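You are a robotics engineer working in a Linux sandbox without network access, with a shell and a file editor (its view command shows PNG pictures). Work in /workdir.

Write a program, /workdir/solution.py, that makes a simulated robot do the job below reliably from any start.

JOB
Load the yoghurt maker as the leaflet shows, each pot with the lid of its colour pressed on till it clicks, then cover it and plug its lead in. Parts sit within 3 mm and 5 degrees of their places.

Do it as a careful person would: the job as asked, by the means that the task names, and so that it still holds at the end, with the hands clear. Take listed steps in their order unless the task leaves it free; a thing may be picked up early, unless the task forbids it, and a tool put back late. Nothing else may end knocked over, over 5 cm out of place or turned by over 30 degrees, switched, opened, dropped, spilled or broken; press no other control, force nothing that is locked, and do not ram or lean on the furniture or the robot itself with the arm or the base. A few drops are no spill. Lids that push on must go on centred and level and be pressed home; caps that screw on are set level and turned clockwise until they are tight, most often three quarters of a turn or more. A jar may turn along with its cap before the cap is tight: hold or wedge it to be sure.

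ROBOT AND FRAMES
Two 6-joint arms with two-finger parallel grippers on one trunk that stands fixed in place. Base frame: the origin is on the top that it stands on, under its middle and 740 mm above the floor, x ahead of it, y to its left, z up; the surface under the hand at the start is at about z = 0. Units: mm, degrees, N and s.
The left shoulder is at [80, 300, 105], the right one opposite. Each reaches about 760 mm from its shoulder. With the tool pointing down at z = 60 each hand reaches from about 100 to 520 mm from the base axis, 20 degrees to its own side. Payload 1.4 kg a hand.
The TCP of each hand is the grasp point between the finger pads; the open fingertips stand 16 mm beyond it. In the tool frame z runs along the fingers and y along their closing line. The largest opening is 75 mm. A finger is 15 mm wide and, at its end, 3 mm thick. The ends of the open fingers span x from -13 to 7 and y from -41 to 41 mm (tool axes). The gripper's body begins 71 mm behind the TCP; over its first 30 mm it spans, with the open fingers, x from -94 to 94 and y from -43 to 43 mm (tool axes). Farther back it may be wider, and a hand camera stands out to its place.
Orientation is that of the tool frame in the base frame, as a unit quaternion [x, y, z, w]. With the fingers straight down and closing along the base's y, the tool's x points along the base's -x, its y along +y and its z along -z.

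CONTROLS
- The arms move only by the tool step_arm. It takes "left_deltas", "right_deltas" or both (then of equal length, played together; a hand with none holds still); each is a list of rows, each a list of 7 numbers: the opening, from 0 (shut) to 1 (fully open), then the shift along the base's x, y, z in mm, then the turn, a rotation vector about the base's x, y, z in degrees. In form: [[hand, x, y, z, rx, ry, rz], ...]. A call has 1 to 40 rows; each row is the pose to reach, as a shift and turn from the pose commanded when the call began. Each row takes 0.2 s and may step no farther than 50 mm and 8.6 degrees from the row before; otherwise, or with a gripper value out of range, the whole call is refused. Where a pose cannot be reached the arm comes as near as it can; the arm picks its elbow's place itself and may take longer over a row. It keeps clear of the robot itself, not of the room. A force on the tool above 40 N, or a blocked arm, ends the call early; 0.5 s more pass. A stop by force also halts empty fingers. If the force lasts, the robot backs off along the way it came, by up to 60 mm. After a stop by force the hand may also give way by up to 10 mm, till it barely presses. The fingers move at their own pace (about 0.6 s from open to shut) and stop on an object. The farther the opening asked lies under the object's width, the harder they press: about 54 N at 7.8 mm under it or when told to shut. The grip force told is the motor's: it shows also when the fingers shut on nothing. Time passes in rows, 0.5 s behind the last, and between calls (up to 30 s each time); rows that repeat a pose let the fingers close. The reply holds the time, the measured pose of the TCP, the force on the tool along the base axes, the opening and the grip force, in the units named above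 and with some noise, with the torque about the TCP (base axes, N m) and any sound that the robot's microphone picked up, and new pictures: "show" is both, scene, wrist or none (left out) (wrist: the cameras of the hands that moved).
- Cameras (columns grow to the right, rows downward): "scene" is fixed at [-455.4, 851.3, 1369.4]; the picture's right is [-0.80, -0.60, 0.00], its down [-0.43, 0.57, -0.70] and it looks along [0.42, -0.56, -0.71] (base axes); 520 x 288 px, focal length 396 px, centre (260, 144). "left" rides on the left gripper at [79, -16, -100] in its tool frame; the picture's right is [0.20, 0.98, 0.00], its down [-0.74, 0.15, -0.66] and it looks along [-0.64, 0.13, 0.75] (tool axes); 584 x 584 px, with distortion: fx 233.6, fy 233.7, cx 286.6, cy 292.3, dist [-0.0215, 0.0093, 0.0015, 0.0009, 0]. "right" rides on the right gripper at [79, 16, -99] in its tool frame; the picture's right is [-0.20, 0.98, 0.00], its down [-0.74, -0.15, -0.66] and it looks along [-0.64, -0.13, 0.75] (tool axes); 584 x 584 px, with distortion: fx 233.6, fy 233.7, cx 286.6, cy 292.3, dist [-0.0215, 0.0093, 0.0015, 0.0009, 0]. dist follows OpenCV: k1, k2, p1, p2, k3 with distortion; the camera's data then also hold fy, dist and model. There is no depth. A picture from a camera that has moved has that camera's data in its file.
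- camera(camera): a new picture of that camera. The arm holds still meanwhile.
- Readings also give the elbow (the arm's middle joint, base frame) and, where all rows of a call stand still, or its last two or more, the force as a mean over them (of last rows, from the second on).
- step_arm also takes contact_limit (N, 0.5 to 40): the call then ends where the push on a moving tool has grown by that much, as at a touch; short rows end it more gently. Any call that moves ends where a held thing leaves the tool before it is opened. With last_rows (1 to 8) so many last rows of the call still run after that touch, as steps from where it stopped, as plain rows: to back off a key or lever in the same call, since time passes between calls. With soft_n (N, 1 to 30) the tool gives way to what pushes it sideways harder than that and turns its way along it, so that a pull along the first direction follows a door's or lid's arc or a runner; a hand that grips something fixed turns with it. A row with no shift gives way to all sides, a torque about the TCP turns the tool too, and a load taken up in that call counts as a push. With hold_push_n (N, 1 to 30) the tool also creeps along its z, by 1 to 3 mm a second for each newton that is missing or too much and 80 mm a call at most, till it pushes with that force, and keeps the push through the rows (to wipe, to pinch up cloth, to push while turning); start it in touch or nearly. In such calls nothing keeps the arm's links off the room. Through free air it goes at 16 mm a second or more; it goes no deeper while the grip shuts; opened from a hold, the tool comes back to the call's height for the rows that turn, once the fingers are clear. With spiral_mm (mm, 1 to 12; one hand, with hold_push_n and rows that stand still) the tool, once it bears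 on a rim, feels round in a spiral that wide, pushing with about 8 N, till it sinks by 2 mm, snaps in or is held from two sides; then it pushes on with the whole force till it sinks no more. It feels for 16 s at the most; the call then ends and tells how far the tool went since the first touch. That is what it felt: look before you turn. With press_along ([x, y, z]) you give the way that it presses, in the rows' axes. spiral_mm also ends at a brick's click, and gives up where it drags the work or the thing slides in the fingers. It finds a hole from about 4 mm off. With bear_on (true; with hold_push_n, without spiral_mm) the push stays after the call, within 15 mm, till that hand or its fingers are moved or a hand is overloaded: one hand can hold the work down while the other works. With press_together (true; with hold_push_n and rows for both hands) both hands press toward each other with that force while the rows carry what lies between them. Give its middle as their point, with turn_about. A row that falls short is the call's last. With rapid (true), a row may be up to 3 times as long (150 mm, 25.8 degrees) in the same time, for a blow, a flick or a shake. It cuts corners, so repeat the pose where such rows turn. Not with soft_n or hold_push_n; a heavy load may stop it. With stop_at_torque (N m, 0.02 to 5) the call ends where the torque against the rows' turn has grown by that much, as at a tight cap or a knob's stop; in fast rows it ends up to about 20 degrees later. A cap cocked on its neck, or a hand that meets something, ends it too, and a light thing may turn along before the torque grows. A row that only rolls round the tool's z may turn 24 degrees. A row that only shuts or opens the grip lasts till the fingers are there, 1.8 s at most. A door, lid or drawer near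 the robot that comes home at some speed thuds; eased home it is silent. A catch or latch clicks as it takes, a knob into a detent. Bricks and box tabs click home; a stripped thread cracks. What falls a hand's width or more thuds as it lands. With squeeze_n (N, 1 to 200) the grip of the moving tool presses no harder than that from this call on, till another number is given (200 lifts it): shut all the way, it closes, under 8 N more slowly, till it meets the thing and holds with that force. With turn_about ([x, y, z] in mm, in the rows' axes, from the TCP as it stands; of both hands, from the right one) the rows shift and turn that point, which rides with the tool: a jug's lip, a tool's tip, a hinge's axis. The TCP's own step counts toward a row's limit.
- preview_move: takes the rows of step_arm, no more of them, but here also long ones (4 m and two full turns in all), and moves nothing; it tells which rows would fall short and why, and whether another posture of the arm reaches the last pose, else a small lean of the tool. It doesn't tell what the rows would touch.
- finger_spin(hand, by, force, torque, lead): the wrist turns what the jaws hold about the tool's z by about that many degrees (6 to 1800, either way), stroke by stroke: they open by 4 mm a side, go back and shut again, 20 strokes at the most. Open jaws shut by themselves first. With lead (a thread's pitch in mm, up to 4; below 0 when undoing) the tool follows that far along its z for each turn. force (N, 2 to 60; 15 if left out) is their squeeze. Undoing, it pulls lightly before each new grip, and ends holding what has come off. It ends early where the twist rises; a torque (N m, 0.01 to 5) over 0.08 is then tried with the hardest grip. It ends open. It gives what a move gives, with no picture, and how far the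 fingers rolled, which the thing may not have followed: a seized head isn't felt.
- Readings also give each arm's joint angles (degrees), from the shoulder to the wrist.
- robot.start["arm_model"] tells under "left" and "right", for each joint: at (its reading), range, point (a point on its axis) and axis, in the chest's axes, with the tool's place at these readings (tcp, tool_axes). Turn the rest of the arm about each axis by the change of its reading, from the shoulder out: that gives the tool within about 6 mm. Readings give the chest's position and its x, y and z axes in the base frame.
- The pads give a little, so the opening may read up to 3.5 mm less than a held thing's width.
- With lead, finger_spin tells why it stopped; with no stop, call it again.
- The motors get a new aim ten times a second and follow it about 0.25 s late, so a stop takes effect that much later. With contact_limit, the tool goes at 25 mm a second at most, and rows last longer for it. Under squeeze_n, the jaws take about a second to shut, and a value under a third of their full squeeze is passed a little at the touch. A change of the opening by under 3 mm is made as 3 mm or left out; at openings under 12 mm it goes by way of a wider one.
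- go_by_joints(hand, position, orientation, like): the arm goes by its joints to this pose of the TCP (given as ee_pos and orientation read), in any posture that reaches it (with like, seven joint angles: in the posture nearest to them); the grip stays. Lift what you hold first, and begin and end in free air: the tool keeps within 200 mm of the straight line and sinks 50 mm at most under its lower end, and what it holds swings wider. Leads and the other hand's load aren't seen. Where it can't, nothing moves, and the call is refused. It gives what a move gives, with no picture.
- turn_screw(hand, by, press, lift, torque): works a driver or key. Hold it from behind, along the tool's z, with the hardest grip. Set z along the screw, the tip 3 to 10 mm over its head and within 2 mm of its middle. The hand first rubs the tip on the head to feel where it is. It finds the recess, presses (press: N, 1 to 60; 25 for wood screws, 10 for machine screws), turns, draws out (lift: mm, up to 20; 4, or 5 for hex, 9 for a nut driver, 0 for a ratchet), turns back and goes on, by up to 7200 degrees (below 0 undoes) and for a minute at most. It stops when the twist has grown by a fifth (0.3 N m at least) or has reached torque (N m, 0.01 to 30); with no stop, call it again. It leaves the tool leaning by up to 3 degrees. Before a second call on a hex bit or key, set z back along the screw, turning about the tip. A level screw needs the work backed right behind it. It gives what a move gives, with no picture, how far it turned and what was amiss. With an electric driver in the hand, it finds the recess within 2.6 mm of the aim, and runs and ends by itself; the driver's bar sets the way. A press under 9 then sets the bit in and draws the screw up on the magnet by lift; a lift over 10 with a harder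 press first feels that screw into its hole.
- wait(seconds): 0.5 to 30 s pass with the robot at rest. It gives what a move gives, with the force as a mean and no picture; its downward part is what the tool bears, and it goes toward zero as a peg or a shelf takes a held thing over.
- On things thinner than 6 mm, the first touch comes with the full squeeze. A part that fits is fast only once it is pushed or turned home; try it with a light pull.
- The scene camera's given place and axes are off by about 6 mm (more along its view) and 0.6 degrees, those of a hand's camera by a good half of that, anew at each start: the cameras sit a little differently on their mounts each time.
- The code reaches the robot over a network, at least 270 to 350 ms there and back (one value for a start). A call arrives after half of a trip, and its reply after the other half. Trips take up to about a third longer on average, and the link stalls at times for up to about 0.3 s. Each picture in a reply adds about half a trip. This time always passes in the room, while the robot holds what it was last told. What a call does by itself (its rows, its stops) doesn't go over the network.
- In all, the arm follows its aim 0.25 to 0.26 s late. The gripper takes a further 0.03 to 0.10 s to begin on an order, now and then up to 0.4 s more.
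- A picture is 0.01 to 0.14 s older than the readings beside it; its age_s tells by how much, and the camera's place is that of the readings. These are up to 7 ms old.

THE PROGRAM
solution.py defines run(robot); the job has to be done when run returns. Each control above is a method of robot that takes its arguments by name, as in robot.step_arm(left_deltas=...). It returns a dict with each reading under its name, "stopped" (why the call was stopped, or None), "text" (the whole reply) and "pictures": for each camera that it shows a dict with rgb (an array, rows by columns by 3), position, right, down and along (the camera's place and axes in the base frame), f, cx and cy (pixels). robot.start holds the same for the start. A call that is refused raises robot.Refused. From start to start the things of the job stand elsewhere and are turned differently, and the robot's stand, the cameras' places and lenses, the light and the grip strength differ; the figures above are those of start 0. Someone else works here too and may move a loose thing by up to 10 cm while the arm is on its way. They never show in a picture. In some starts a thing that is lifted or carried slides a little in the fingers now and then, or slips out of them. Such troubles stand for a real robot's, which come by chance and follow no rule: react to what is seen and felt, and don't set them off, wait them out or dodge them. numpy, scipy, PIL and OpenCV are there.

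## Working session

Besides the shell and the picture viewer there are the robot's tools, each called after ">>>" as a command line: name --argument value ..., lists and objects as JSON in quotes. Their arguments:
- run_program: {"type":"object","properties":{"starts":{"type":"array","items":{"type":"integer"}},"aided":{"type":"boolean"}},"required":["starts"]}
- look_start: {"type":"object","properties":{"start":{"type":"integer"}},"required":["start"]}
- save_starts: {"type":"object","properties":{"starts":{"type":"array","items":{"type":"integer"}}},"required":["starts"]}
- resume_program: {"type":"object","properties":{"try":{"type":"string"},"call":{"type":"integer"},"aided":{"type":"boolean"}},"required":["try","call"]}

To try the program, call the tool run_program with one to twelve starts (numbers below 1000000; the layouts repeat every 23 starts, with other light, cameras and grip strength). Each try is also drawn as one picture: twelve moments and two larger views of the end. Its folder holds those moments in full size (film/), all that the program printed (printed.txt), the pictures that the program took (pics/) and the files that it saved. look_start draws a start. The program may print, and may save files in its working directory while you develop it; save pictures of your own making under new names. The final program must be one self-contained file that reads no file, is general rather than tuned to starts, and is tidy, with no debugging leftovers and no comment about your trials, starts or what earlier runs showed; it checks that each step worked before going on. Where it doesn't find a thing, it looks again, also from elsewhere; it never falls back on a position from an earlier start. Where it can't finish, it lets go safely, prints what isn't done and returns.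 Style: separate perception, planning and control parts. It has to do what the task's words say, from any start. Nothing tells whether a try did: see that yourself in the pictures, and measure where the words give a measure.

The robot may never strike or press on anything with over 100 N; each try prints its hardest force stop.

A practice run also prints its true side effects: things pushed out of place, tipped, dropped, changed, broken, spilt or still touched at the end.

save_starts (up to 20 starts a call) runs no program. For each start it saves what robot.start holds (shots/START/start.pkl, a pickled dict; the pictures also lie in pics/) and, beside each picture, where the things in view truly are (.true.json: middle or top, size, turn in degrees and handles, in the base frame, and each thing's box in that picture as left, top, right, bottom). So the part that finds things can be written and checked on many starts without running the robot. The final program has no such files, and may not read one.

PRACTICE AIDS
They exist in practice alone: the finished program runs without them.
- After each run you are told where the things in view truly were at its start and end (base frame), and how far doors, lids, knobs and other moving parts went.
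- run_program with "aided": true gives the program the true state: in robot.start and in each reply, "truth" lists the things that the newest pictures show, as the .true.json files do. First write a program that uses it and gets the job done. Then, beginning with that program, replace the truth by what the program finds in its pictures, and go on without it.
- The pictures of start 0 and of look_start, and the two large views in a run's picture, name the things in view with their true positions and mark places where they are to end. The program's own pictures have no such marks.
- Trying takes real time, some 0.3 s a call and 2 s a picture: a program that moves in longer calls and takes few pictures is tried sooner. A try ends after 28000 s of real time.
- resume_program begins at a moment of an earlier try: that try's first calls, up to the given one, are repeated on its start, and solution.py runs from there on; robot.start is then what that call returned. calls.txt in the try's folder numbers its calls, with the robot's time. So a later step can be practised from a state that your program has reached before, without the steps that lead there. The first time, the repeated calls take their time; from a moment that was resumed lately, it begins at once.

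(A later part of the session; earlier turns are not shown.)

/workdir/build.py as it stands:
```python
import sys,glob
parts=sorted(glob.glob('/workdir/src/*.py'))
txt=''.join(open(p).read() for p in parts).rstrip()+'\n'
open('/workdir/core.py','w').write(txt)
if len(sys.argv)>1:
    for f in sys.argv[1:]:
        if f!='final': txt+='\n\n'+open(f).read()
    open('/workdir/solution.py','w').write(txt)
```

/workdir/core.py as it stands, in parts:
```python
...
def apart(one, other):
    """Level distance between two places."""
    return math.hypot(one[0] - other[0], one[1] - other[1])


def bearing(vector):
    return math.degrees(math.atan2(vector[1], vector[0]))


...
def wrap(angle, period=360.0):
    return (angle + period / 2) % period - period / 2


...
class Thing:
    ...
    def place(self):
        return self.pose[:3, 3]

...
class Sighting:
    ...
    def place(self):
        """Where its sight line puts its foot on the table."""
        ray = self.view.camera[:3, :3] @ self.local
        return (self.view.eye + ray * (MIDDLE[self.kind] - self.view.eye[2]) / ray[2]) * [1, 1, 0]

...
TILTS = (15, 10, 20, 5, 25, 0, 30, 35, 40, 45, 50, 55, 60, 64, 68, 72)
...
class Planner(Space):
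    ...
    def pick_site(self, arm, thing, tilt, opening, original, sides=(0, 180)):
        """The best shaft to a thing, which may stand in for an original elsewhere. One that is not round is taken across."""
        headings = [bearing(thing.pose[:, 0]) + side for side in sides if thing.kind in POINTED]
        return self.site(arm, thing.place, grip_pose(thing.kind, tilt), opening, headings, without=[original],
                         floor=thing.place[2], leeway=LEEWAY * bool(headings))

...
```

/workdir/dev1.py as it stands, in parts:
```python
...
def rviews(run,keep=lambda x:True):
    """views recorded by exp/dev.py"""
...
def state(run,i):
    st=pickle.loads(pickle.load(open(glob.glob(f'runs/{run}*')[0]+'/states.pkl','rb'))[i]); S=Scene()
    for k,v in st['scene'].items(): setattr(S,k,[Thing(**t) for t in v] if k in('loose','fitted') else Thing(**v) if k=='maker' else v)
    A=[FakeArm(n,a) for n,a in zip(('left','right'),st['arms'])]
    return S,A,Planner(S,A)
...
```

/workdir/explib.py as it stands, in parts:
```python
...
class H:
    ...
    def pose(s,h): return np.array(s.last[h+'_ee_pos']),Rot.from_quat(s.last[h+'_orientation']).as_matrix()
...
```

```bash
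cd /workdir && W=170 ./trc 072_start7 398 430 | head -70; echo ------; W=170 ./trc 072_start13 466 490 | head -50
```

```text
401 860s  drift 0.57
401 860s  admit True 0.92/68 [ 0.7 -0.  -1.1] ([323., 191.,  24.]), 0)
401 860s STEP 8 load_pot ('yellow', 5) cpu112
401 860s plan 1
401 860s lookout [ 55.8 -64.3   0. ]
404 880s  confirm yellow fallen pot True [ 56.4 -64.9   0.9] 0.84/72 ([ 67., -59.,   0.]), 90)
404 880s plan 1
404 880s lookout [467.6 135.7   1.5]
407 902s plan 1
407 902s lookout [320. 300.   0.]
409 915s plan 1
409 915s lookout [540. 300.   0.]
411 928s  drift 0.58
411 928s plan 1
411 928s lookout [243.8 483.8   0. ]
413 943s plan 1
413 943s lookout [399.4 639.4   0. ]
415 956s  drift 0.6
415 956s plan 1
415 956s lookout [243.8 116.2   0. ]
417 974s plan 1
417 974s lookout [399.4 -39.4   0. ]
419 986s  drift 0.71
419 986s plan 1
419 986s lookout [ 320. -300.    0.]
422 1007s plan 1
422 1007s lookout [ 243.8 -116.2    0. ]
424 1021s plan 1
424 1021s lookout [399.4  39.4   0. ]
426 1035s  drift 0.6
426 1035s plan 1
426 1035s lookout [ 243.8 -483.8    0. ]
428 1050s plan 1
428 1050s TROUBLE load_pot no yellow pot is to be found within reach
430 1062s plan 1
430 1062s lookout [ 56.4 -64.9   0.9]
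------
468 890s  sink 0.15 off [-0.1  0.2] F [ 0.6 -0.2  5.1]
472 896s  drift 0.59
472 896s  admit True 0.89/66 [ 0.4 -0.4 -0.3] ([325., 156.,  24.]), 0)
472 896s STEP 8 load_pot ('yellow', 5) cpu88
472 896s plan 1
472 896s lookout [314.3  54.    0. ]
474 904s  confirm yellow fallen pot True [315.6  51.5  -3.1] 0.83/68 ([301.,  55.,   0.]), 90)
474 904s plan 1
474 904s lookout [493.6 134.2  -0.4]
476 916s plan 1
476 916s lookout [320. 300.   0.]
478 930s  drift 0.65
478 930s plan 1
478 930s lookout [540. 300.   0.]
480 948s plan 1
480 948s lookout [243.8 483.8   0. ]
482 965s plan 1
482 965s lookout [399.4 639.4   0. ]
484 981s plan 1
484 981s lookout [243.8 116.2   0. ]
486 998s plan 1
486 998s lookout [399.4 -39.4   0. ]
488 1013s plan 1
488 1013s lookout [ 320. -300.    0.]
```

```bash
cd /workdir && cat exp/dev.py; cat dev1.py | head -80; cat tmp/h7.py
```

```text
import pickle,sys,os,copy,traceback,time as _time
np.set_printoptions(precision=1,suppress=True,linewidth=200)
RESUME=None
class Rec:
    def __init__(s,r,n=0): s.r=r; s.start=r.start; s.Refused=r.Refused; s.n=n; s.t=0; s.now=r.start.get('truth') or []; s.log=[]
    def __getattr__(s,n):
        def f(**k):
            o=getattr(s.r,n)(**k); s.n+=1; s.t=o.get('time_s',s.t); s.now=o.get('truth') or s.now
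            x=[l for l in o['text'].split('\n') if not l.startswith(('left_','right_','time_s','chest','stops so far','every row')) and 'joints allow a turn' not in l]
            if x and x!=['taken']: T('!',' | '.join(x)[:230])
            s.log.append((s.n,{a:b for a,b in o.items() if a not in('pictures','text')})); return o
        return f
REC=None; TR=[]; VIEWS=[]; JOB=None
def T(*a): TR.append(f'{REC.n} {REC.t:.0f}s '+' '.join(str(round(x,2)) if isinstance(x,float) else str(x) for x in a))
def tru(kind,near):
    nm={'pot':'yoghurt pot','fallen pot':'yoghurt pot','lid':'lid','cover':'cover','plug':'plug','maker':'maker'}[kind]
    c=[t for t in REC.now if t['name'].endswith(nm)]
    if not c: return None
    t=min(c,key=lambda t:length(np.array(t['centre'])-near)); P=np.array(t['centre'],float)
    if kind=='maker': return apply(standing(P*[1,1,0],t['yaw']+180),[-9.5,-4.2,0]),wrap(t['yaw']+180)
    return P-[0,0,HEIGHT[kind]/2],t['tilt']
def wrapm(cls,name,after):
    old=getattr(cls,name)
    def f(self,*a,**k):
        r=old(self,*a,**k); after(self,r,*a,**k); return r
    setattr(cls,name,f)
FITS=[]
_fe=fit_edges
def fit_edges(*a,**k):
    f=_fe(*a,**k); FITS.append(f); del FITS[:-400]; return f
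fs=lambda n=1:' '.join(f'{f.share:.2f}/{f.count}' for f in FITS[-n:])
def dsc(a,p): return f"t{lean(p@DOWN):.0f}/{wrap(bearing(np.cross(p[:3,1],UP))-bearing(p[:3,3]-a.linkage.base)):.0f}"
def onview(a,v):
    if len(REC.log)>1 and a.name+'_ee_pos' in REC.log[-2][1]:
        d=length(np.subtract(REC.log[-1][1][a.name+'_ee_pos'],REC.log[-2][1][a.name+'_ee_pos']))
        if d>.5 and (not VIEWS or VIEWS[-1]['n']!=REC.n): T(' drift',d)
    S=JOB.scene; VIEWS.append(dict(n=REC.n,arm=a.name,pic={k:x for k,x in v.picture.items() if k!='rgb'},mount=v.mount,tool=v.tool,opening=v.opening,load=copy.deepcopy(a.load),maker=copy.deepcopy(S.maker),fitted=copy.deepcopy(S.fitted),loose=copy.deepcopy(S.loose),truth=REC.now,by=sys._getframe(3).f_code.co_name))
wrapm(Arm,'view',onview)
wrapm(Scene,'confirm',lambda s,r,v,t,d:T(' confirm',t.name,r,t.place,fs(),tru(t.kind,t.place)))
_tm=Scene.track_maker
def tm(s,*a):
    del FITS[:]; r=_tm(s,*a); f=max(FITS,key=lambda f:f.count*f.share); T(' maker',r,s.maker.place,bearing(s.maker.pose[:,0]),f'{f.share:.2f}/{f.count} n{len(FITS)}',tru('maker',s.maker.place)); return r
Scene.track_maker=tm
wrapm(Scene,'track_socket',lambda s,r,*a:T(' socket',r,apply(s.maker.pose,[133,0,0]),fs(2)))
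wrapm(Scene,'admit',lambda s,r,v,p:T(' admit',r,fs(),FITS[-1].pose[:3,3]-s.on_maker(p).place,tru(p.kind,s.on_maker(p).place)))
_ml=measure_load
def measure_load(v,l):
    del FITS[:]; _ml(v,l); FITS[1:]=[best_fit(FITS[1:] or FITS)] if FITS else []
def onload(s,r,a):
    G=inverse(a.load.pose); T(' load',apply(G,[0,0,9]),'pitch',lean(G@DOWN),'lean',lean(r[1].pose),r[1].place,fs(2),'w',a.opening,tru(a.load.kind,r[1].place))
wrapm(Handler,'check_load',onload)
wrapm(Arm,'sink',lambda a,r,sh,**k:T(' sink',float(r),'off',difference(sh.pose,a.tool)[:2],'F',a.force))
wrapm(Arm,"bear",lambda a,r,g,w,F,l,j=False:T('  bear',F,difference(g,a.tool),a.force,a.snapped))
wrapm(Planner,"next_move",lambda s,m,t,g,h=None:T('plan',len(t),*((m.action,m.arm.name,m.thing.name,m.thing.place,dsc(m.arm,m.pick.pose),m.goal,float(m.cost)) if m else ())))
wrapm(Planner,'maker_turn',lambda s,r,p,**k:T('turn',r,p.place,bearing(p.pose[:,0])))
wrapm(Planner,'lookout',lambda s,r,p,a=None:T('lookout',p))
wrapm(Job,'survey',lambda s,r:T('survey',s.scene.maker.place,[a.calibration.offsets for a in s.arms],' '.join(f'{t.colour[0]}{t.kind[:2]}{t.support:.1f}@{t.place[0]:.0f},{t.place[1]:.0f}' for t in s.scene.loose)))
def onq(s,r,action,*a):
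    if r: T('TROUBLE',action.__name__,r); print(REC.n,action.__name__,a if action.__name__!='park' else '',str(r)[:100])
wrapm(Job,'quietly',onq)
_att=Job.attempt; STATES={}
def att(self,action,args):
    i=[(s[1].__name__,s[2]) for s in _steps(self)].index((action.__name__,args)); T('STEP',i,action.__name__,args,f'cpu{_time.process_time():.0f}')
    STATES[i]=pickle.dumps(dict(n=REC.n,scene={k:([vars(t) for t in v] if k in('loose','fitted') else vars(v) if k=='maker' and v else v) for k,v in vars(self.scene).items()},arms=[(a.calibration.offsets,a.calibration.mount,a.aim,a.asked_opening) for a in self.arms]))
    return _att(self,action,args)
Job.attempt=att; _steps=Job.steps
def run(robot):
    global REC,JOB
    REC=Rec(robot)
    if RESUME:
        st=pickle.loads(pickle.load(open(f'/workdir/runs/{RESUME[0]}/states.pkl','rb'))[RESUME[1]]); REC.n=st['n']
        REC.start=dict(robot.start,pictures={h:dict(position=[0,0,0],right=[1,0,0],down=[0,1,0],along=[0,0,1]) for h in('left','right')})
    JOB=Job(REC)
    if RESUME:
        for k,v in st['scene'].items(): setattr(JOB.scene,k,[Thing(**t) for t in v] if k in('loose','fitted') else Thing(**v) if k=='maker' else v)
        for a,(o,m,aim,op) in zip(JOB.arms,st['arms']): a.calibration.adopt(o); a.calibration.mount=m; a.aim=aim; a.asked_opening=op; a.reply=dict(a.reply,pictures={})
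        JOB.scene.maker.error=3.0
        Job.steps=lambda s:_steps(s)[RESUME[1]:RESUME[2]]
    try: JOB.run()
    except Exception: print(traceback.format_exc()[-900:])
    finally:
        open('trace.txt','w').write('\n'.join(TR)+'\n'); pickle.dump(STATES,open('states.pkl','wb'))
        pickle.dump(([{k:(vars(x) if isinstance(x,Thing) else [vars(t) for t in x] if k in('loose','fitted') else x) for k,x in v.items()} for v in VIEWS],REC.log),open('views.pkl','wb'))
        print('calls',REC.n,'time',REC.t,'cpu',round(_time.process_time()))
import os,pickle,glob,json,time,sys
os.system('python3 /workdir/build.py')
from core import *
np.set_printoptions(precision=2,suppress=True,linewidth=200)
def readpose(o,h):
    T=shift(*o[h+'_ee_pos']); T[:3,:3]=Rotation.from_quat(o[h+'_orientation']).as_matrix(); return T
def campose(p):
    T=shift(*p['position']); T[:3,:3]=Rotation.from_matrix(np.array([p['right'],p['down'],p['along']]).T).as_matrix(); return T
def rawview(o,h):
    T=readpose(o,h); p=o['pictures'][h]; return View(p,inverse(T)@campose(p),T,o[h+'_grip_width'])
def bgr(v): return np.clip(v.image,0,255).astype(np.uint8)[...,::-1].copy()
def dots(im,px,col,s=1,o=(0,0),r=1):
    for p in (np.asarray(px)-o+.5)*s-.5:
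        if abs(p).max()<3000: cv2.circle(im,(int(p[0]*16),int(p[1]*16)),int(r*14),col,-1,cv2.LINE_AA,4)
def crop(v,P,half=60,size=400,sets=(),label=None,raw=False):
    c=np.round(v.project(np.array(P))).astype(int); o=c-half
    src=v.picture['rgb'][...,::-1] if raw else bgr(v)
    im=np.pad(src,((600,600),(600,600),(0,0)))[o[1]+600:o[1]+600+2*half,o[0]+600:o[0]+600+2*half]
    im=cv2.resize(im,(size,size),interpolation=cv2.INTER_CUBIC)
    for pts,col in sets: dots(im,v.project(pts),col,size/2/half,o)
    im=im[::-1,::-1].copy()
    if label: cv2.putText(im,str(label),(3,14),0,.5,(0,0,255),1)
    return im
def outline(v,shape,pose):
    r=shape(apply(inverse(pose),v.eye)); P=apply(pose,r[:,:3]); return P[v.sees(P)] if len(P) else P
def tile(ims,cols,out='tmp/a.png'):
    ims=list(ims)
    while len(ims)%cols: ims.append(ims[0]*0)
    cv2.imwrite(out,np.vstack([np.hstack(ims[i:i+cols]) for i in range(0,len(ims),cols)]))
def views_of(run,cal='runs/011_start1/cal.pkl',h='right'):
    ex=pickle.load(open(cal,'rb')); L=pickle.load(open(f'runs/{run}/log.pkl','rb'))[0]; i=int(h=='right')
    c=Calibration(Linkage(h)); c.adopt(ex['off'][i]); out=[]
    for n,o in enumerate(L):
        if h in o.get('pictures',{}) and h+'_ee_pos' in o:
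            v=View(o['pictures'][h],ex['mount'][i],c.tool(c.linkage.joints(readpose(o,h))),o[h+'_grip_width']); v.n=n; v.o=o; out.append(v)
    return out,ex['M']
def rectify(v,pose,u,w,res=.1):
    """picture warped on the plane pose @ (u,w,0)"""
    U,W=np.meshgrid(np.arange(*u,res),np.arange(w[1],w[0],-res)); px=v.project(apply(pose,np.dstack([U,W,0*U])))
    im=np.clip(v.sample(v.image,px,cv2.INTER_CUBIC),0,255); im=((im/255)**.7*255).astype(np.uint8)[...,::-1].copy()
    for x in range(int(np.ceil(u[0]/5)*5),int(u[1]),5):
        X=int((x-u[0])/res); im[::6,X]=(0,0,255); cv2.putText(im,str(x),(X,10),0,.35,(0,255,255))
    for y in range(int(np.ceil(w[0]/5)*5)+5,int(w[1]),5):
        Y=int((w[1]-y)/res); im[Y,::6]=(0,0,255); cv2.putText(im,str(y),(0,Y),0,.35,(0,255,255))
    return im
def rviews(run,keep=lambda x:True):
    """views recorded by exp/dev.py"""
    d=glob.glob(f'runs/{run}*')[0]; V,log=pickle.load(open(d+'/views.pkl','rb')); out={}; off=0
    F=sorted(glob.glob(d+'/pics/*.png')); F=[f for f in F if not os.path.basename(f).startswith('000')]
    keys=list(dict.fromkeys((x['n'],x['arm']) for x in V)); byn={(int(os.path.basename(f).split('_')[0]),os.path.basename(f).split('_')[1][:-4]):f for f in F}
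    if not all(k in byn for k in keys):
        ks=sorted(byn); idx={}
        for k in keys:
            x=[x for x in V if (x['n'],x['arm'])==k][0]
            idx[k]=min((q for q in ks if q[1]==k[1]),key=lambda q:length(np.subtract(json.load(open(byn[q][:-4]+'.json'))['position'],x['pic']['position'])))
        byn={k:byn[q] for k,q in idx.items()}
    for x in V:
        k=(x['n'],x['arm'])
        if x['n'] in out: out[x['n']].bys.append(x['by']); continue
        if not keep(x): continue
        v=View(dict(x['pic'],rgb=cv2.imread(byn[k])[...,::-1].copy()),x['mount'],x['tool'],x['opening']); v.n=x['n']; v.bys=[x['by']]; v.truth=x['truth']; v.arm=x['arm']
        S=Scene(); S.maker=x['maker'] and Thing(**x['maker']); S.fitted=[Thing(**t) for t in x['fitted']]; S.loose=[Thing(**t) for t in x['loose']]; v.scene=S; v.load=x['load'] and Thing(**x['load']); out[v.n]=v
    return out
def judged(v,shape,pose):
    """(good points, bad points) of a shape's visible edges"""
    r=shape(apply(inverse(pose),v.eye)); r=r[v.sees(apply(pose,r[:,:3]))]; P=apply(pose,r[:,:3]); px=v.project(P)
    al=v.project(apply(pose,r[:,:3]+.1*r[:,3:6]))-px; n=al[:,::-1]*[-1,1]/np.linalg.norm(al,axis=1)[:,None]
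    o,c=v.find_edges(px,n,r[:,6:],2); g=(c>.03)&(abs(o)<.8); return [(P[g],(0,255,0)),(P[~g],(0,0,255))]
class FakeArm:
    def __init__(s,n,st):
        s.name=n; s.linkage=Linkage(n); s.calibration=Calibration(s.linkage); s.calibration.adopt(st[0]); s.calibration.mount=st[1]
        s.tool=s.calibration.tool(s.linkage.joints(st[2])); s.load=None
def state(run,i):
    st=pickle.loads(pickle.load(open(glob.glob(f'runs/{run}*')[0]+'/states.pkl','rb'))[i]); S=Scene()
    for k,v in st['scene'].items(): setattr(S,k,[Thing(**t) for t in v] if k in('loose','fitted') else Thing(**v) if k=='maker' else v)
    A=[FakeArm(n,a) for n,a in zip(('left','right'),st['arms'])]
    return S,A,Planner(S,A)
def desc(a,p): return f"t{lean(p@DOWN):.0f}/{wrap(bearing(np.cross(p[:3,1],UP))-bearing(p[:3,3]-a.linkage.base)):.0f}"
from dev1 import *
rs=np.random.default_rng(int(sys.argv[1]))
for run in sys.argv[2:]:
  for k in range(8):
    S,A,P=state(run,3); t0=time.time()
    pots=[t for t in S.of_kind('pot','purple')]; t=pots[rs.integers(len(pots))]
    for o in pots: S.loose.remove(o)
    S.loose+=[replace(o,colour='yellow') for o in pots if o is not t]
    S.bare|=np.linalg.norm(GRID-t.place,axis=2)<45
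    while True:
        f=Thing('fallen pot','purple',standing(t.place+rs.uniform(-50,50,3)*[1,1,0],rs.uniform(0,360)),2,2)
        if S.has_room(f,f.place,-8): break
    S.loose.append(f); goal=apply(S.maker.pose,WELLS[2]+24*UP); a=P.nearest_arm(f.place)
    out=[f'r{apart(f.place,a.linkage.base):.0f} yaw{wrap(bearing(f.pose[:,0])-bearing(f.place-a.linkage.base)):.0f}']
    for j in range(5):
        m=P.next_move([f],goal)
        if not m: out.append('NONE'); break
        a=m.arm; out.append(f'{m.action} {a.name[0]} {desc(a,m.pick.pose)} c{m.cost:.0f}')
        try:
            P.route(a,m.pick.top,75); load=in_hand(m.pick.pose,f); S.lifted(f); a.tool=m.pick.at(min(60,m.pick.height)); a.load=load
            if m.action=='stage':
                d=P.drop_site('stage',a,load,m.goal); P.route(a,d.top,54,load); f.pose=d.pose@load.pose; S.loose.append(f); a.tool=d.top; a.load=None
            else:
                spot,d=min(P.flip_sites(a,f,load),key=lambda s:s[1].cost); a.load=load=replace(load,kind='pot',pose=load.pose@inverse(ON_FOOT))
                r=P.route(a,d.top,54,load); out.append(f'{desc(a,d.pose)} c{d.cost:.0f} r{apart(spot,a.linkage.base):.0f} n{len(r)}'); break
        except Trouble as e: out.append(str(e)); break
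    print(run,' > '.join(out),f'{time.time()-t0:.0f}s',flush=True)
```

```bash
cd /workdir && cat src/60_room.py; cat > tmp/h8.py <<'E'
from dev1 import *
for run in ('072_start13','072_start7'):
    S,A,P=state(run,8)
    V=rviews(run,lambda x:x['n'] in (476,477,407,408,409))
    v=list(V.values())[-1]
    S.loose=v.scene.loose
    print(run,S.maker.place,[(t.name,t.place.round(),round(bearing(t.pose[:,0]))) for t in S.loose])
    f=[t for t in S.loose if t.kind=='fallen pot'][0]
    for a in A:
        print(a.name,apart(f.place,a.linkage.base),wrap(bearing(f.pose[:,0])-bearing(f.place-a.linkage.base)))
        print([(t,o) for t in TILTS for o in (75,64) if P.pick_site(a,f,t,o,None)])
E
./py tmp/h8.py
```

```text
# =============================================================================
# Planning: the room that a hand needs
# =============================================================================

MAST = [(0, 0, 56, 48), (0, 0, 30, 900)]        # upright cylinders: x, y, radius, top
MAST_GUARD = [(0, 0, 56, 62), (0, 0, 42, 900)]  # what the robot keeps hands out of
JOINT_MARGIN, LEAST_GAP, LEEWAY = 4.0, 1.5, 25.0


def hand_balls(arm, opening):
    """Balls (x, y, z, radius) in the tool frame that trace the fingers, the body, the wrist and the camera."""
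    z, far, near, thick = np.transpose([
        (16, -6.5, 6.5, 2.5), (8, -12, 7, 3.5), (0, -18, 8, 4.5), (-8, -24, 8.5, 5.5), (-16, -31, 9, 7), (-24, -38, 9.5, 9.5),
        (-32, -47, 10, 12), (-40, -59, 10.5, 15), (-46, -72, 10.5, 17), (-52, -93, 11, 20), (-71, -93, 11, 21.5)])
    fingers = [np.c_[x, side * (opening / 2 + y), z, 0 * z]
               for x in np.linspace(far, near, 4) for y in (0 * z, thick) for side in (1, -1)]
    body = list(product((-94, -42, 11), (-43, 0, 43), (-58, -101), (0,)))
    return np.vstack(fingers + [body, (-44, 0, -135, 35), (-44, 0, -175, 35), (84, 17 * arm.linkage.side, -105, 21)])


def load_balls(load):
    """Points round the foot of a held thing, in the tool frame. The wide cover may swing a good deal lower."""
    if load is None:
        return np.zeros((0, 4))
    swing = max(25.0, lean(inverse(load.pose) @ DOWN) - 20) if load.kind == "cover" else 0.0
    return np.c_[apply(load.pose, rings((RADIUS[load.kind],), -swing)), np.zeros(16)]


def gaps(poses, balls, solids):
    """For each upright cylinder, how near the balls come to it in these tool poses."""
    solids = np.array(solids, float)
    if not len(poses) or not len(balls):
        return np.full(len(solids), np.inf)
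    points = np.vstack([apply(pose, balls[:, :3]) for pose in poses])[:, None]
    aside = np.hypot(points[..., 0] - solids[:, 0], points[..., 1] - solids[:, 1]) - solids[:, 2]
    above = points[..., 2] - solids[:, 3]
    distance = np.where((aside > 0) & (above > 0), np.hypot(aside, above), np.maximum(aside, above))
    return (distance - np.tile(balls[:, 3], len(poses))[:, None]).min(0)


def arm_rods(linkage, joints):
    """Rods (end, end, radius) round an arm's base plate, shoulder and upper arm, which the robot keeps hands out of."""
    shoulder = linkage.frames(joints)[0]
    joint, elbow = apply(shoulder, [(0, 0, 0), (0, 0, linkage.UPPER)])
    return [(linkage.base + (0, -77, 26), linkage.base + (0, 77, 26), 45), (linkage.base + (0, 0, 85), joint, 54),
            (joint, elbow, 48)]


def rod_gap(points, sizes, start, end, radius):
    along = np.clip((points - start) @ (end - start) / length(end - start) ** 2, 0, 1)
    return (np.linalg.norm(points - start - np.outer(along, end - start), axis=1) - sizes).min() - radius


@dataclass
class Shaft:
    """The way up from a working pose to the height of travel."""
    pose: np.ndarray
    offsets: tuple = ((0.0,) * 6,)      # shifts and turns of the pose, by growing height
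    cost: float = 0.0
    opening: float = FULL_OPENING       # of the fingers, for which there is room in it

    def at(self, height):
        offsets = np.transpose(self.offsets)
        change = [np.interp(height, offsets[2], values) for values in offsets]
        return moved(self.pose, np.r_[change[:2], height, change[3:]])

    @property
    def height(self):
        return self.offsets[-1][2]

    @property
    def top(self):
        return self.at(self.height)

    def between(self, start, end):
        """Poses from one height to another."""
        return [self.at(height) for height in np.linspace(start, end, 2 + int(abs(end - start) / 20))]


def shaft_over(arm, pose, balls, ceiling, margin=JOINT_MARGIN, leeway=0.0):
    """Straight up till all balls are over the ceiling, or None if there is no way.

    Where the joints' range ends, the hand leans outwards by up to the leeway, and is drawn in.
    """
    calibration, inward = arm.calibration, unit(bearing(arm.linkage.base - pose[:3, 3]))
    rise = max(0.0, ceiling - (apply(pose, balls[:, :3])[:, 2] - balls[:, 3]).min())
    offsets, pull, tilt, strain = [], 0.0, 0.0, calibration.strain(pose)
    for height in np.linspace(0, rise, 1 + math.ceil(rise / 12)):
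        while True:
            offset = np.r_[height * UP + pull * inward, tilt * np.cross(UP, inward)]
            there = moved(pose, offset)
            if calibration.room(there) >= margin and calibration.strain(there) <= strain:
                break
            if tilt + 1 <= min(leeway, height / 5):
                tilt += 1
            elif pull + 4 <= 1.4 * height:
                pull += 4
            else:
                return None
        offsets.append(offset)
    return Shaft(pose, tuple(offsets))


def stance(arm, swing, radius, z, tilt):
    """A pose that faces away from the arm's foot."""
    return hand_pose(arm.linkage.base + radius * unit(swing) + z * UP, swing, tilt)


def rest_pose(arm):
    return stance(arm, -60 * arm.linkage.side, 190, 167, 9)


class Space:
    """Finds free ways for one hand among the things of a scene, while the other arm rests."""

    def __init__(self, scene, arms):
        self.scene, self.arms = scene, arms
        self.shunned = []       # moves that have turned out not to work

    @property
    def ceiling(self):
        """The height over which hands and loads travel."""
        return max([118.0] + [solid[3] + 22 for solid in self.scene.solids()])

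    def body_gap(self, arm, poses, balls):
        """How near the hand comes to the mast and the arms' feet, and the arm to the mast, as the robot reckons it."""
        resting = [rod for other in self.arms if other is not arm
                   for rod in arm_rods(other.linkage, other.linkage.joints(rest_pose(other)))]
        found = [99.0]
        for pose in poses:
            wrist = apply(pose, -Linkage.TOOL) * [1, 1, 0]
            found.append(rod_gap(np.zeros((1, 3)), MAST_GUARD[1][2], arm.linkage.base, wrist, 25))
            if pose[0, 3] < 310:
                joints = arm.calibration.joints(pose)
                read = arm.linkage.forward(joints)
                points = apply(read, balls[:, :3])
                found += [rod_gap(points, 0.4 * balls[:, 3], *rod) for rod in resting + arm_rods(arm.linkage, joints)]
                found.append(gaps([read], balls, MAST_GUARD).min())
        return min(found)

    def can_push(self, arm, pose, force, balls):
        """Whether the motors may lead the joints as far as it takes to push down in this pose."""
        joints = arm.calibration.joints(pose)
        aimed = joints + arm.linkage.give(joints, -force * UP)
        return arm.linkage.room(aimed) > 0 and self.body_gap(arm, [arm.calibration.tool(aimed)], balls) > 0

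    def failures(self, arm, pose, opening):
        """How often a grip like this one has turned out not to work."""
        changes = (difference(pose, move.pick.pose) for move in self.shunned if (move.arm, move.pick.opening) == (arm, opening))
        return sum(length(change[:3]) < 15 and length(change[3:]) < 7 for change in changes)

    def best_shaft(self, arm, choices, opening, without=(), load=None, floor=0.0, leeway=0.0, push=0.0, stroke=(0, 0, 0)):
        """Of (cost, pose) choices, the shaft that costs least once tight spots count too; None if all are blocked.

        At the shaft's foot the hand may have to push down with a force, giving way to it, or to make a stroke (tool axes).
        """
        hand, carried, ceiling = hand_balls(arm, opening), load_balls(load), self.ceiling
        solids = self.scene.solids(without) + MAST + [(0, 0, 9999, floor)]
        best = None
        for cost, pose in sorted(choices, key=lambda choice: choice[0]):
            if best and cost >= best.cost:
                break
            shaft = shaft_over(arm, pose, np.vstack([hand, carried]), ceiling, leeway=leeway)
            if shaft is None:
                continue
            poses = [moved(pose, offset) for offset in shaft.offsets]
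            drawn_in = [pose for pose, offset in zip(poses, shaft.offsets) if offset[:2].any()]
            poses += line(pose, pose @ shift(*stroke))
            free = np.minimum(gaps(poses + [raised(pose, -7 * bool(push))], hand, solids), gaps(drawn_in, carried, solids) - 4)
            if free.min() < LEAST_GAP or arm.calibration.room(poses[-1]) < JOINT_MARGIN:
                continue
            if push and not self.can_push(arm, pose, push, hand):
                continue
            body = self.body_gap(arm, poses, hand)
            if body >= LEAST_GAP:
                tightness = (np.maximum(1 - free / 12, 0) ** 2).sum() + 2 * max(0.0, 1 - body / 25) ** 2
                stretch = arm.calibration.strain(pose) + max(0.0, 1 - arm.calibration.room(pose) / 20)
                shaft.opening = opening
                shaft.cost = (cost + 3 * tightness + 2 * stretch + length(shaft.offsets[-1][:2]) / 40
                              + 6 * self.failures(arm, pose, opening))
                best = min(best or shaft, shaft, key=lambda shaft: shaft.cost)
        return best

    def way_up(self, arm, balls):
        """From where the tool is to the height of travel. A load is kept level if that can be done."""
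        margin = min(1.0, arm.calibration.room(arm.tool))
        for leeway in (0, 3, 8, LEEWAY) if arm.load else (LEEWAY,):
            shaft = shaft_over(arm, arm.tool, balls, self.ceiling, margin, leeway)
            if shaft:
                return shaft.between(0, shaft.height)
        return line(arm.tool, raised(arm.tool, 50))

    def route(self, arm, end, opening, load=None):
        """Up, round the arm's foot where nothing is in the way, and on to a pose at the height of travel."""
        balls = np.vstack([hand_balls(arm, opening), load_balls(load)])
        base, up = arm.linkage.base, self.way_up(arm, balls)
        start, solids = up[-1], self.scene.solids() + MAST
        least_room = min(1.0, arm.calibration.room(start), arm.calibration.room(end)) - 1

        def free(poses):
            return np.r_[gaps(poses, balls, solids), self.body_gap(arm, poses, balls)]

        @cache
        def is_open(one, other, wanted, slack):
            path = sweep(base, stops[one], stops[other])
            return (min(map(arm.calibration.room, path)) > least_room - slack
                    and (free(path) > np.minimum(at_ends - 3, wanted)).all())

        at_ends, (stops, detours) = free([start, end]), self.detours(arm, start, end)
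        for demands, detour in product(((10.0, 0.0), (10.0, 2.0), (1.0, 2.0)), detours):
            legs = list(zip([0, *detour], [*detour, 1]))
            if all(is_open(*leg, *demands) for leg in legs):
                return up + [pose for one, other in legs for pose in sweep(base, stops[one], stops[other])]
        raise Trouble(f"the {arm.name} hand finds no free way")

    @staticmethod
    def detours(arm, start, end):
        """Poses to pass through, beginning with start and end, and lists of their numbers to try in turn."""
        base, stops = arm.linkage.base, [start, end]
        swings, radii = zip(*((bearing(pose[:3, 3] - base), apart(pose[:3, 3], base)) for pose in stops))

        def numbered(poses):
            stops.extend(poses)
            return list(range(len(stops) - len(poses), len(stops)))

        def beside(pose, swing, radius):
            steps = [(other - radius) * unit(swing) for other in (min(*radii, 450), 300, 210)]
            return [shift(*step) @ pose for step in steps + [90 * unit(angle) for angle in (0, 50, -50)]]

        leaving, arriving = (numbered(beside(*one)) for one in zip((start, end), swings, radii))
        height, tilt = max(start[2, 3], end[2, 3]), (lean(start @ DOWN) + lean(end @ DOWN)) / 2
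        middles = numbered([stance(arm, np.mean(swings), radius, height, tilt) for radius in (np.mean(radii), 300, 210)])
        direct = [[]] if apart(start[:3, 3], end[:3, 3]) < 80 else []
        pairs = sorted(product(leaving, arriving), key=sum)
        return stops, (direct + [list(pair) for pair in zip(leaving[:3], arriving)] + [[middle] for middle in middles]
                       + [[one, *middle, other] for middle in [[]] + [[one] for one in middles] for one, other in pairs])

072_start13 [409.49 166.32  -0.37] [('yellow lid', array([482., 489.,   0.]), 0), ('yellow lid', array([726., 525.,   0.]), 0), ('purple lid', array([292., 394.,   0.]), 0), ('purple lid', array([535., 402.,   0.]), 0), ('purple lid', array([667., 615.,   0.]), 0), ('white lid', array([664., 420.,   0.]), 0), ('cover', array([825., 329.,   0.]), 0), ('plug', array([481., 356.,  -4.]), 135), ('yellow lid', array([ 271., -164.,    0.]), 0), ('yellow fallen pot', array([316.,  52.,  -3.]), 128)]
left 356.45118461041307 172.24162958748525
[]
right 434.61817039214964 74.0682699694429
[]
072_start7 [384.14 169.32   1.54] [('yellow lid', array([310., 342.,   0.]), 0), ('yellow lid', array([464., 495.,   0.]), 0), ('purple lid', array([585., 386.,   0.]), 0), ('purple lid', array([644., 501.,   0.]), 0), ('white lid', array([536., 693.,   0.]), 0), ('cover', array([746., 292.,   0.]), 0), ('plug', array([458., 353.,  -3.]), 135), ('yellow lid', array([380., -85.,   0.]), 0), ('purple lid', array([584.,  98.,   0.]), 0), ('white lid', array([394., 461.,   0.]), 0), ('yellow fallen pot', array([ 56., -65.,   1.]), 88), ('white pot', array([ 197., -479.,    0.]), 0)]
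left 364.9401475668689 178.12708316581472
[]
right 235.10485738069033 -3.3104613356284744
[]
```

```bash
cd /workdir && W=190 ./trc 072_start21 150 215 | grep -v drift | head -80; cat runs/072_start21/printed.txt
```

```text
150 338s  load [-0.2 -0.1 39.3] pitch 16.17 lean 1.63 [456.4 164.6  67. ] 0.94/50 0.94/50 w 53.0 ([460., 163.,  64.]), 1)
150 338s  maker True [463.2 164.2   4.6] 75.48 0.75/139 n2 ([467.8, 159.8,   0. ]), 76.0)
154 343s  load [-0.3 -0.1 39.3] pitch 16.26 lean 0.28 [463.1 164.5  58.1] 0.91/48 0.91/48 w 53.0 ([466., 162.,  55.]), 0)
154 343s  maker True [463.5 165.2   4.2] 75.54 0.72/130 n2 ([467.8, 159.8,   0. ]), 76.0)
163 354s  sink -1.86 off [-0.6  0.3] F [ 1.7 -0.6  6.5]
167 361s  admit True 0.76/48 [-0.1 -0.8 -1.9] ([465., 162.,  24.]), 0)
167 361s STEP 3 load_pot ('purple', 2) cpu59
170 377s  confirm purple pot True [354.7  -8.8  -0.3] 0.86/63 ([358., -12.,   0.]), 0)
172 382s  confirm purple pot False [354.7  -8.8  -0.3] 0.09/7 ([413.,   6.,   0.]), 0)
172 382s TROUBLE load_pot the purple pot is no longer where it was
174 385s plan 3 fit left purple pot [354.7  -8.8  -0.3] t15/0 [412.1 215.7  28.2] 0.78
177 402s plan 2 fit left purple pot [268.9 -86.1   0. ] t15/0 [412.1 215.7  28.2] 0.78
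179 408s  confirm purple pot True [269.7 -84.3   2.7] 0.86/61 ([271., -87.,   0.]), 0)
179 408s plan 1 fit left purple pot [269.7 -84.3   2.7] t15/0 [412.1 215.7  28.2] 0.78
182 414s  confirm purple pot True [270.4 -84.2   3.6] 0.89/65 ([271., -87.,   0.]), 0)
192 426s  sink -0.61 off [ 0.4 -0.2] F [ 1.1 -0.3  0.3]
196 432s  load [-0.1 -0.2 39.3] pitch 15.37 lean 0.44 [268.8 -85.1  62.8] 0.96/51 0.96/51 w 53.0 ([271., -87.,  60.]), 0)
197 436s ! heard: thud | stopped in row 18 (left hand): the held thing left the tool; the commanded pose is now the measured one
197 436s TROUBLE load_pot the left arm was stopped
198 438s lookout [355.6  99.9   0. ]
172 load_pot ('purple', 2) the purple pot is no longer where it was
197 load_pot ('purple', 2) the left arm was stopped
Could not put a purple pot in well 2: the left arm was stopped.
Not done: put a purple pot in well 2; put a purple pot in well 4; put a purple pot in well 6; put a yellow pot in well 1; put a yellow pot in well 3; put a yellow pot in well 5.
calls 202 time 452.5 cpu 69
```

```bash
cd /workdir && cat exp/fl.py; cat tmp/p0.py
```

```text
_lp=Job.lid_pot; DONE=set()
def lid_pot(self,colour,well):
    if colour not in DONE:
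        DONE.add(colour)
        things=self.scene.of_kind('lid',colour)
        for t in things: t.upturned=True
        m=self.planner.next_move(things,apply(self.scene.maker.pose,WELLS[well]+LID_SEAT*UP))
        if m and m.action=='flip' and self.handler.inspect(m):
            m.thing.upturned=True
            m=self.planner.next_move([m.thing],apply(self.scene.maker.pose,WELLS[well]+LID_SEAT*UP),m.arm); self.handler.flip(m)
        for t in self.scene.loose:
            if t in things: t.upturned=False
        for t in self.scene.of_kind('lid',colour):
            if not t.upturned and t.error<2: T('NOT UPTURNED?',t.place)
        keep=[t for t in self.scene.of_kind('lid',colour) if not t.upturned] if any(t.upturned for t in self.scene.loose) else []
        self.scene.loose=[t for t in self.scene.loose if t not in keep]
        try: return _lp(self,colour,well)
        finally:
            for t in keep:
                if all(apart(t.place,o.place)>30 for o in self.scene.loose): self.scene.loose.append(t)
    return _lp(self,colour,well)
Job.lid_pot=lid_pot
_iu=is_upturned
def is_upturned(view,lid):
    r=_iu(view,lid); T(' hollow',r); return r
_fl=Handler.flip; NF=[0]
def flip(self,m):
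    NF[0]+=1
    if NF[0]>8: raise KeyError('enough')
    return _fl(self,m)
Handler.flip=flip
wrapm(Arm,'set_opening',lambda a,r,o:T(' open',float(o),a.opening,a.reply[a.name+'_grasp_force']))
wrapm(Arm,'set_squeeze',lambda a,r,o:T(' squeeze',float(o),a.opening,a.reply[a.name+'_grasp_force']))
wrapm(Arm,'bear',lambda a,r,*k:T('    grip',a.opening,a.reply[a.name+'_grasp_force']))
from dev1 import *
sys.path.insert(0,'tmp'); from lay import layout
ex=pickle.load(open('runs/011_start1/cal.pkl','rb'))
OFF=np.array(eval(os.environ.get('OFF','0,0,0')),float)
class FA:
    def __init__(s,n):
        s.name=n; s.linkage=Linkage(n); s.load=None; s.calibration=Calibration(s.linkage); s.calibration.mount=ex['mount'][n=='right']; s.tool=stance(s,-60*s.linkage.side,190,175,3)
CO=dict(quince='yellow',damson='purple',plain='white')
def scene_of(s):
    S=Scene()
    for t in layout(s):
        n=t['name'].split(); P=np.r_[t['centre'][:2],0]+OFF
        if 'maker' in n: S.maker=Thing('maker','white',standing(apply(standing(P,t['yaw']+180),[-9.5,-4.2,0]),t['yaw']+180))
        elif 'lid' in n: S.loose.append(Thing('lid',n[0],standing(P),2,2))
        elif 'pot' in n: S.loose.append(Thing('pot',CO[n[0]],standing(P),2,2))
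        elif 'cover' in n: S.loose.append(Thing('cover','green',standing(P),2,2))
    m=S.maker
    pl=standing((227,430,0),180) if s==12 else standing(m.place+(72,186,0),135) if s in(7,9,13,14,21,22) else standing((277,-71 if s in (18,20) else -120,0),180)
    pl=shift(*OFF)@pl if s not in(7,9,13,14,21,22) else pl
    S.loose.append(Thing('plug','dark',pl,2,2)); S.bare[:]=(GRID[...,0]>0)&(GRID[...,0]<700)&(abs(GRID[...,1])<500)
    return S
def desc(a,p): 
    return f"t{lean(p@DOWN):.0f}/{wrap(bearing(np.cross(p[:3,1],UP))-bearing(p[:3,3]-a.linkage.base)):.0f}"
def sim(s,S=None):
    S=S or scene_of(s); A=[FA('left'),FA('right')]; P=Planner(S,A); out=[]; t0=time.time()
    plug=S.of_kind('plug','dark')[0]
    try: ang=P.maker_turn(plug,2)
    except Trouble as e: ang=0; out.append('NOTURN')
    out.append(f'turn{ang}')
    n=math.ceil(abs(ang)/45)
    for i in range(n):
        try: m=P.stroke(ang/n); out.append(f's{m.cost:.1f}')
        except Trouble: out.append('NOSTROKE')
        S.maker.pose=S.maker.pose@turn(2,ang/n)
    def go(a,sh,op,load=None):
        try: P.route(a,sh.top,op,load)
        except Trouble: out.append('NOROUTE')
        a.tool=sh.top
    for kind,z,L in (('pot',WELL_FLOOR,LEAFLET),('lid',LID_SEAT,LEAFLET),('cover',DECK,[('green',0)])):
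        for c,w in L:
            seat=WELLS[w]+z*UP; goal=apply(S.maker.pose,seat); tag=''
            if not S.of_kind(kind,c): continue
            for k in range(5):
                m=P.next_move(S.of_kind(kind,c),goal)
                if m is None: out.append(f'{tag}NONE:{kind}{c}{[t.place[:2] for t in S.of_kind(kind,c)]}'); break
                go(m.arm,m.pick,75)
                if m.action=='drag': m.thing.pose=standing(m.thing.place+.85*(m.goal-m.thing.place)); tag+='D'; continue
                load=in_hand(m.pick.pose,m.thing); S.lifted(m.thing); d=P.drop_site(m.action,m.arm,load,m.goal); go(m.arm,d,54,load)
                if m.action=='fit':
                    S.fitted.append(replace(m.thing,pose=standing(seat))); out.append(f'{tag}{lean(m.pick.pose@DOWN):.0f}'+(f'({m.cost:.0f})' if m.cost>7 else '')); break
                m.thing.pose=standing(m.goal); S.loose.append(m.thing); tag+=f'{m.arm.name[0]}{lean(m.pick.pose@DOWN):.0f}>'
        out.append('|')
    m=P.plugging(plug,S.maker.pose,-6); out.append(f'plug {m.arm.name[0]} {desc(m.arm,m.pick.pose)} c{m.cost:.1f}' if m else 'NOPLUG')
    print(s,' '.join(out),f'{time.time()-t0:.0f}s',flush=True)
if __name__=='__main__':
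    for s in map(int,sys.argv[1:]): sim(s)
```

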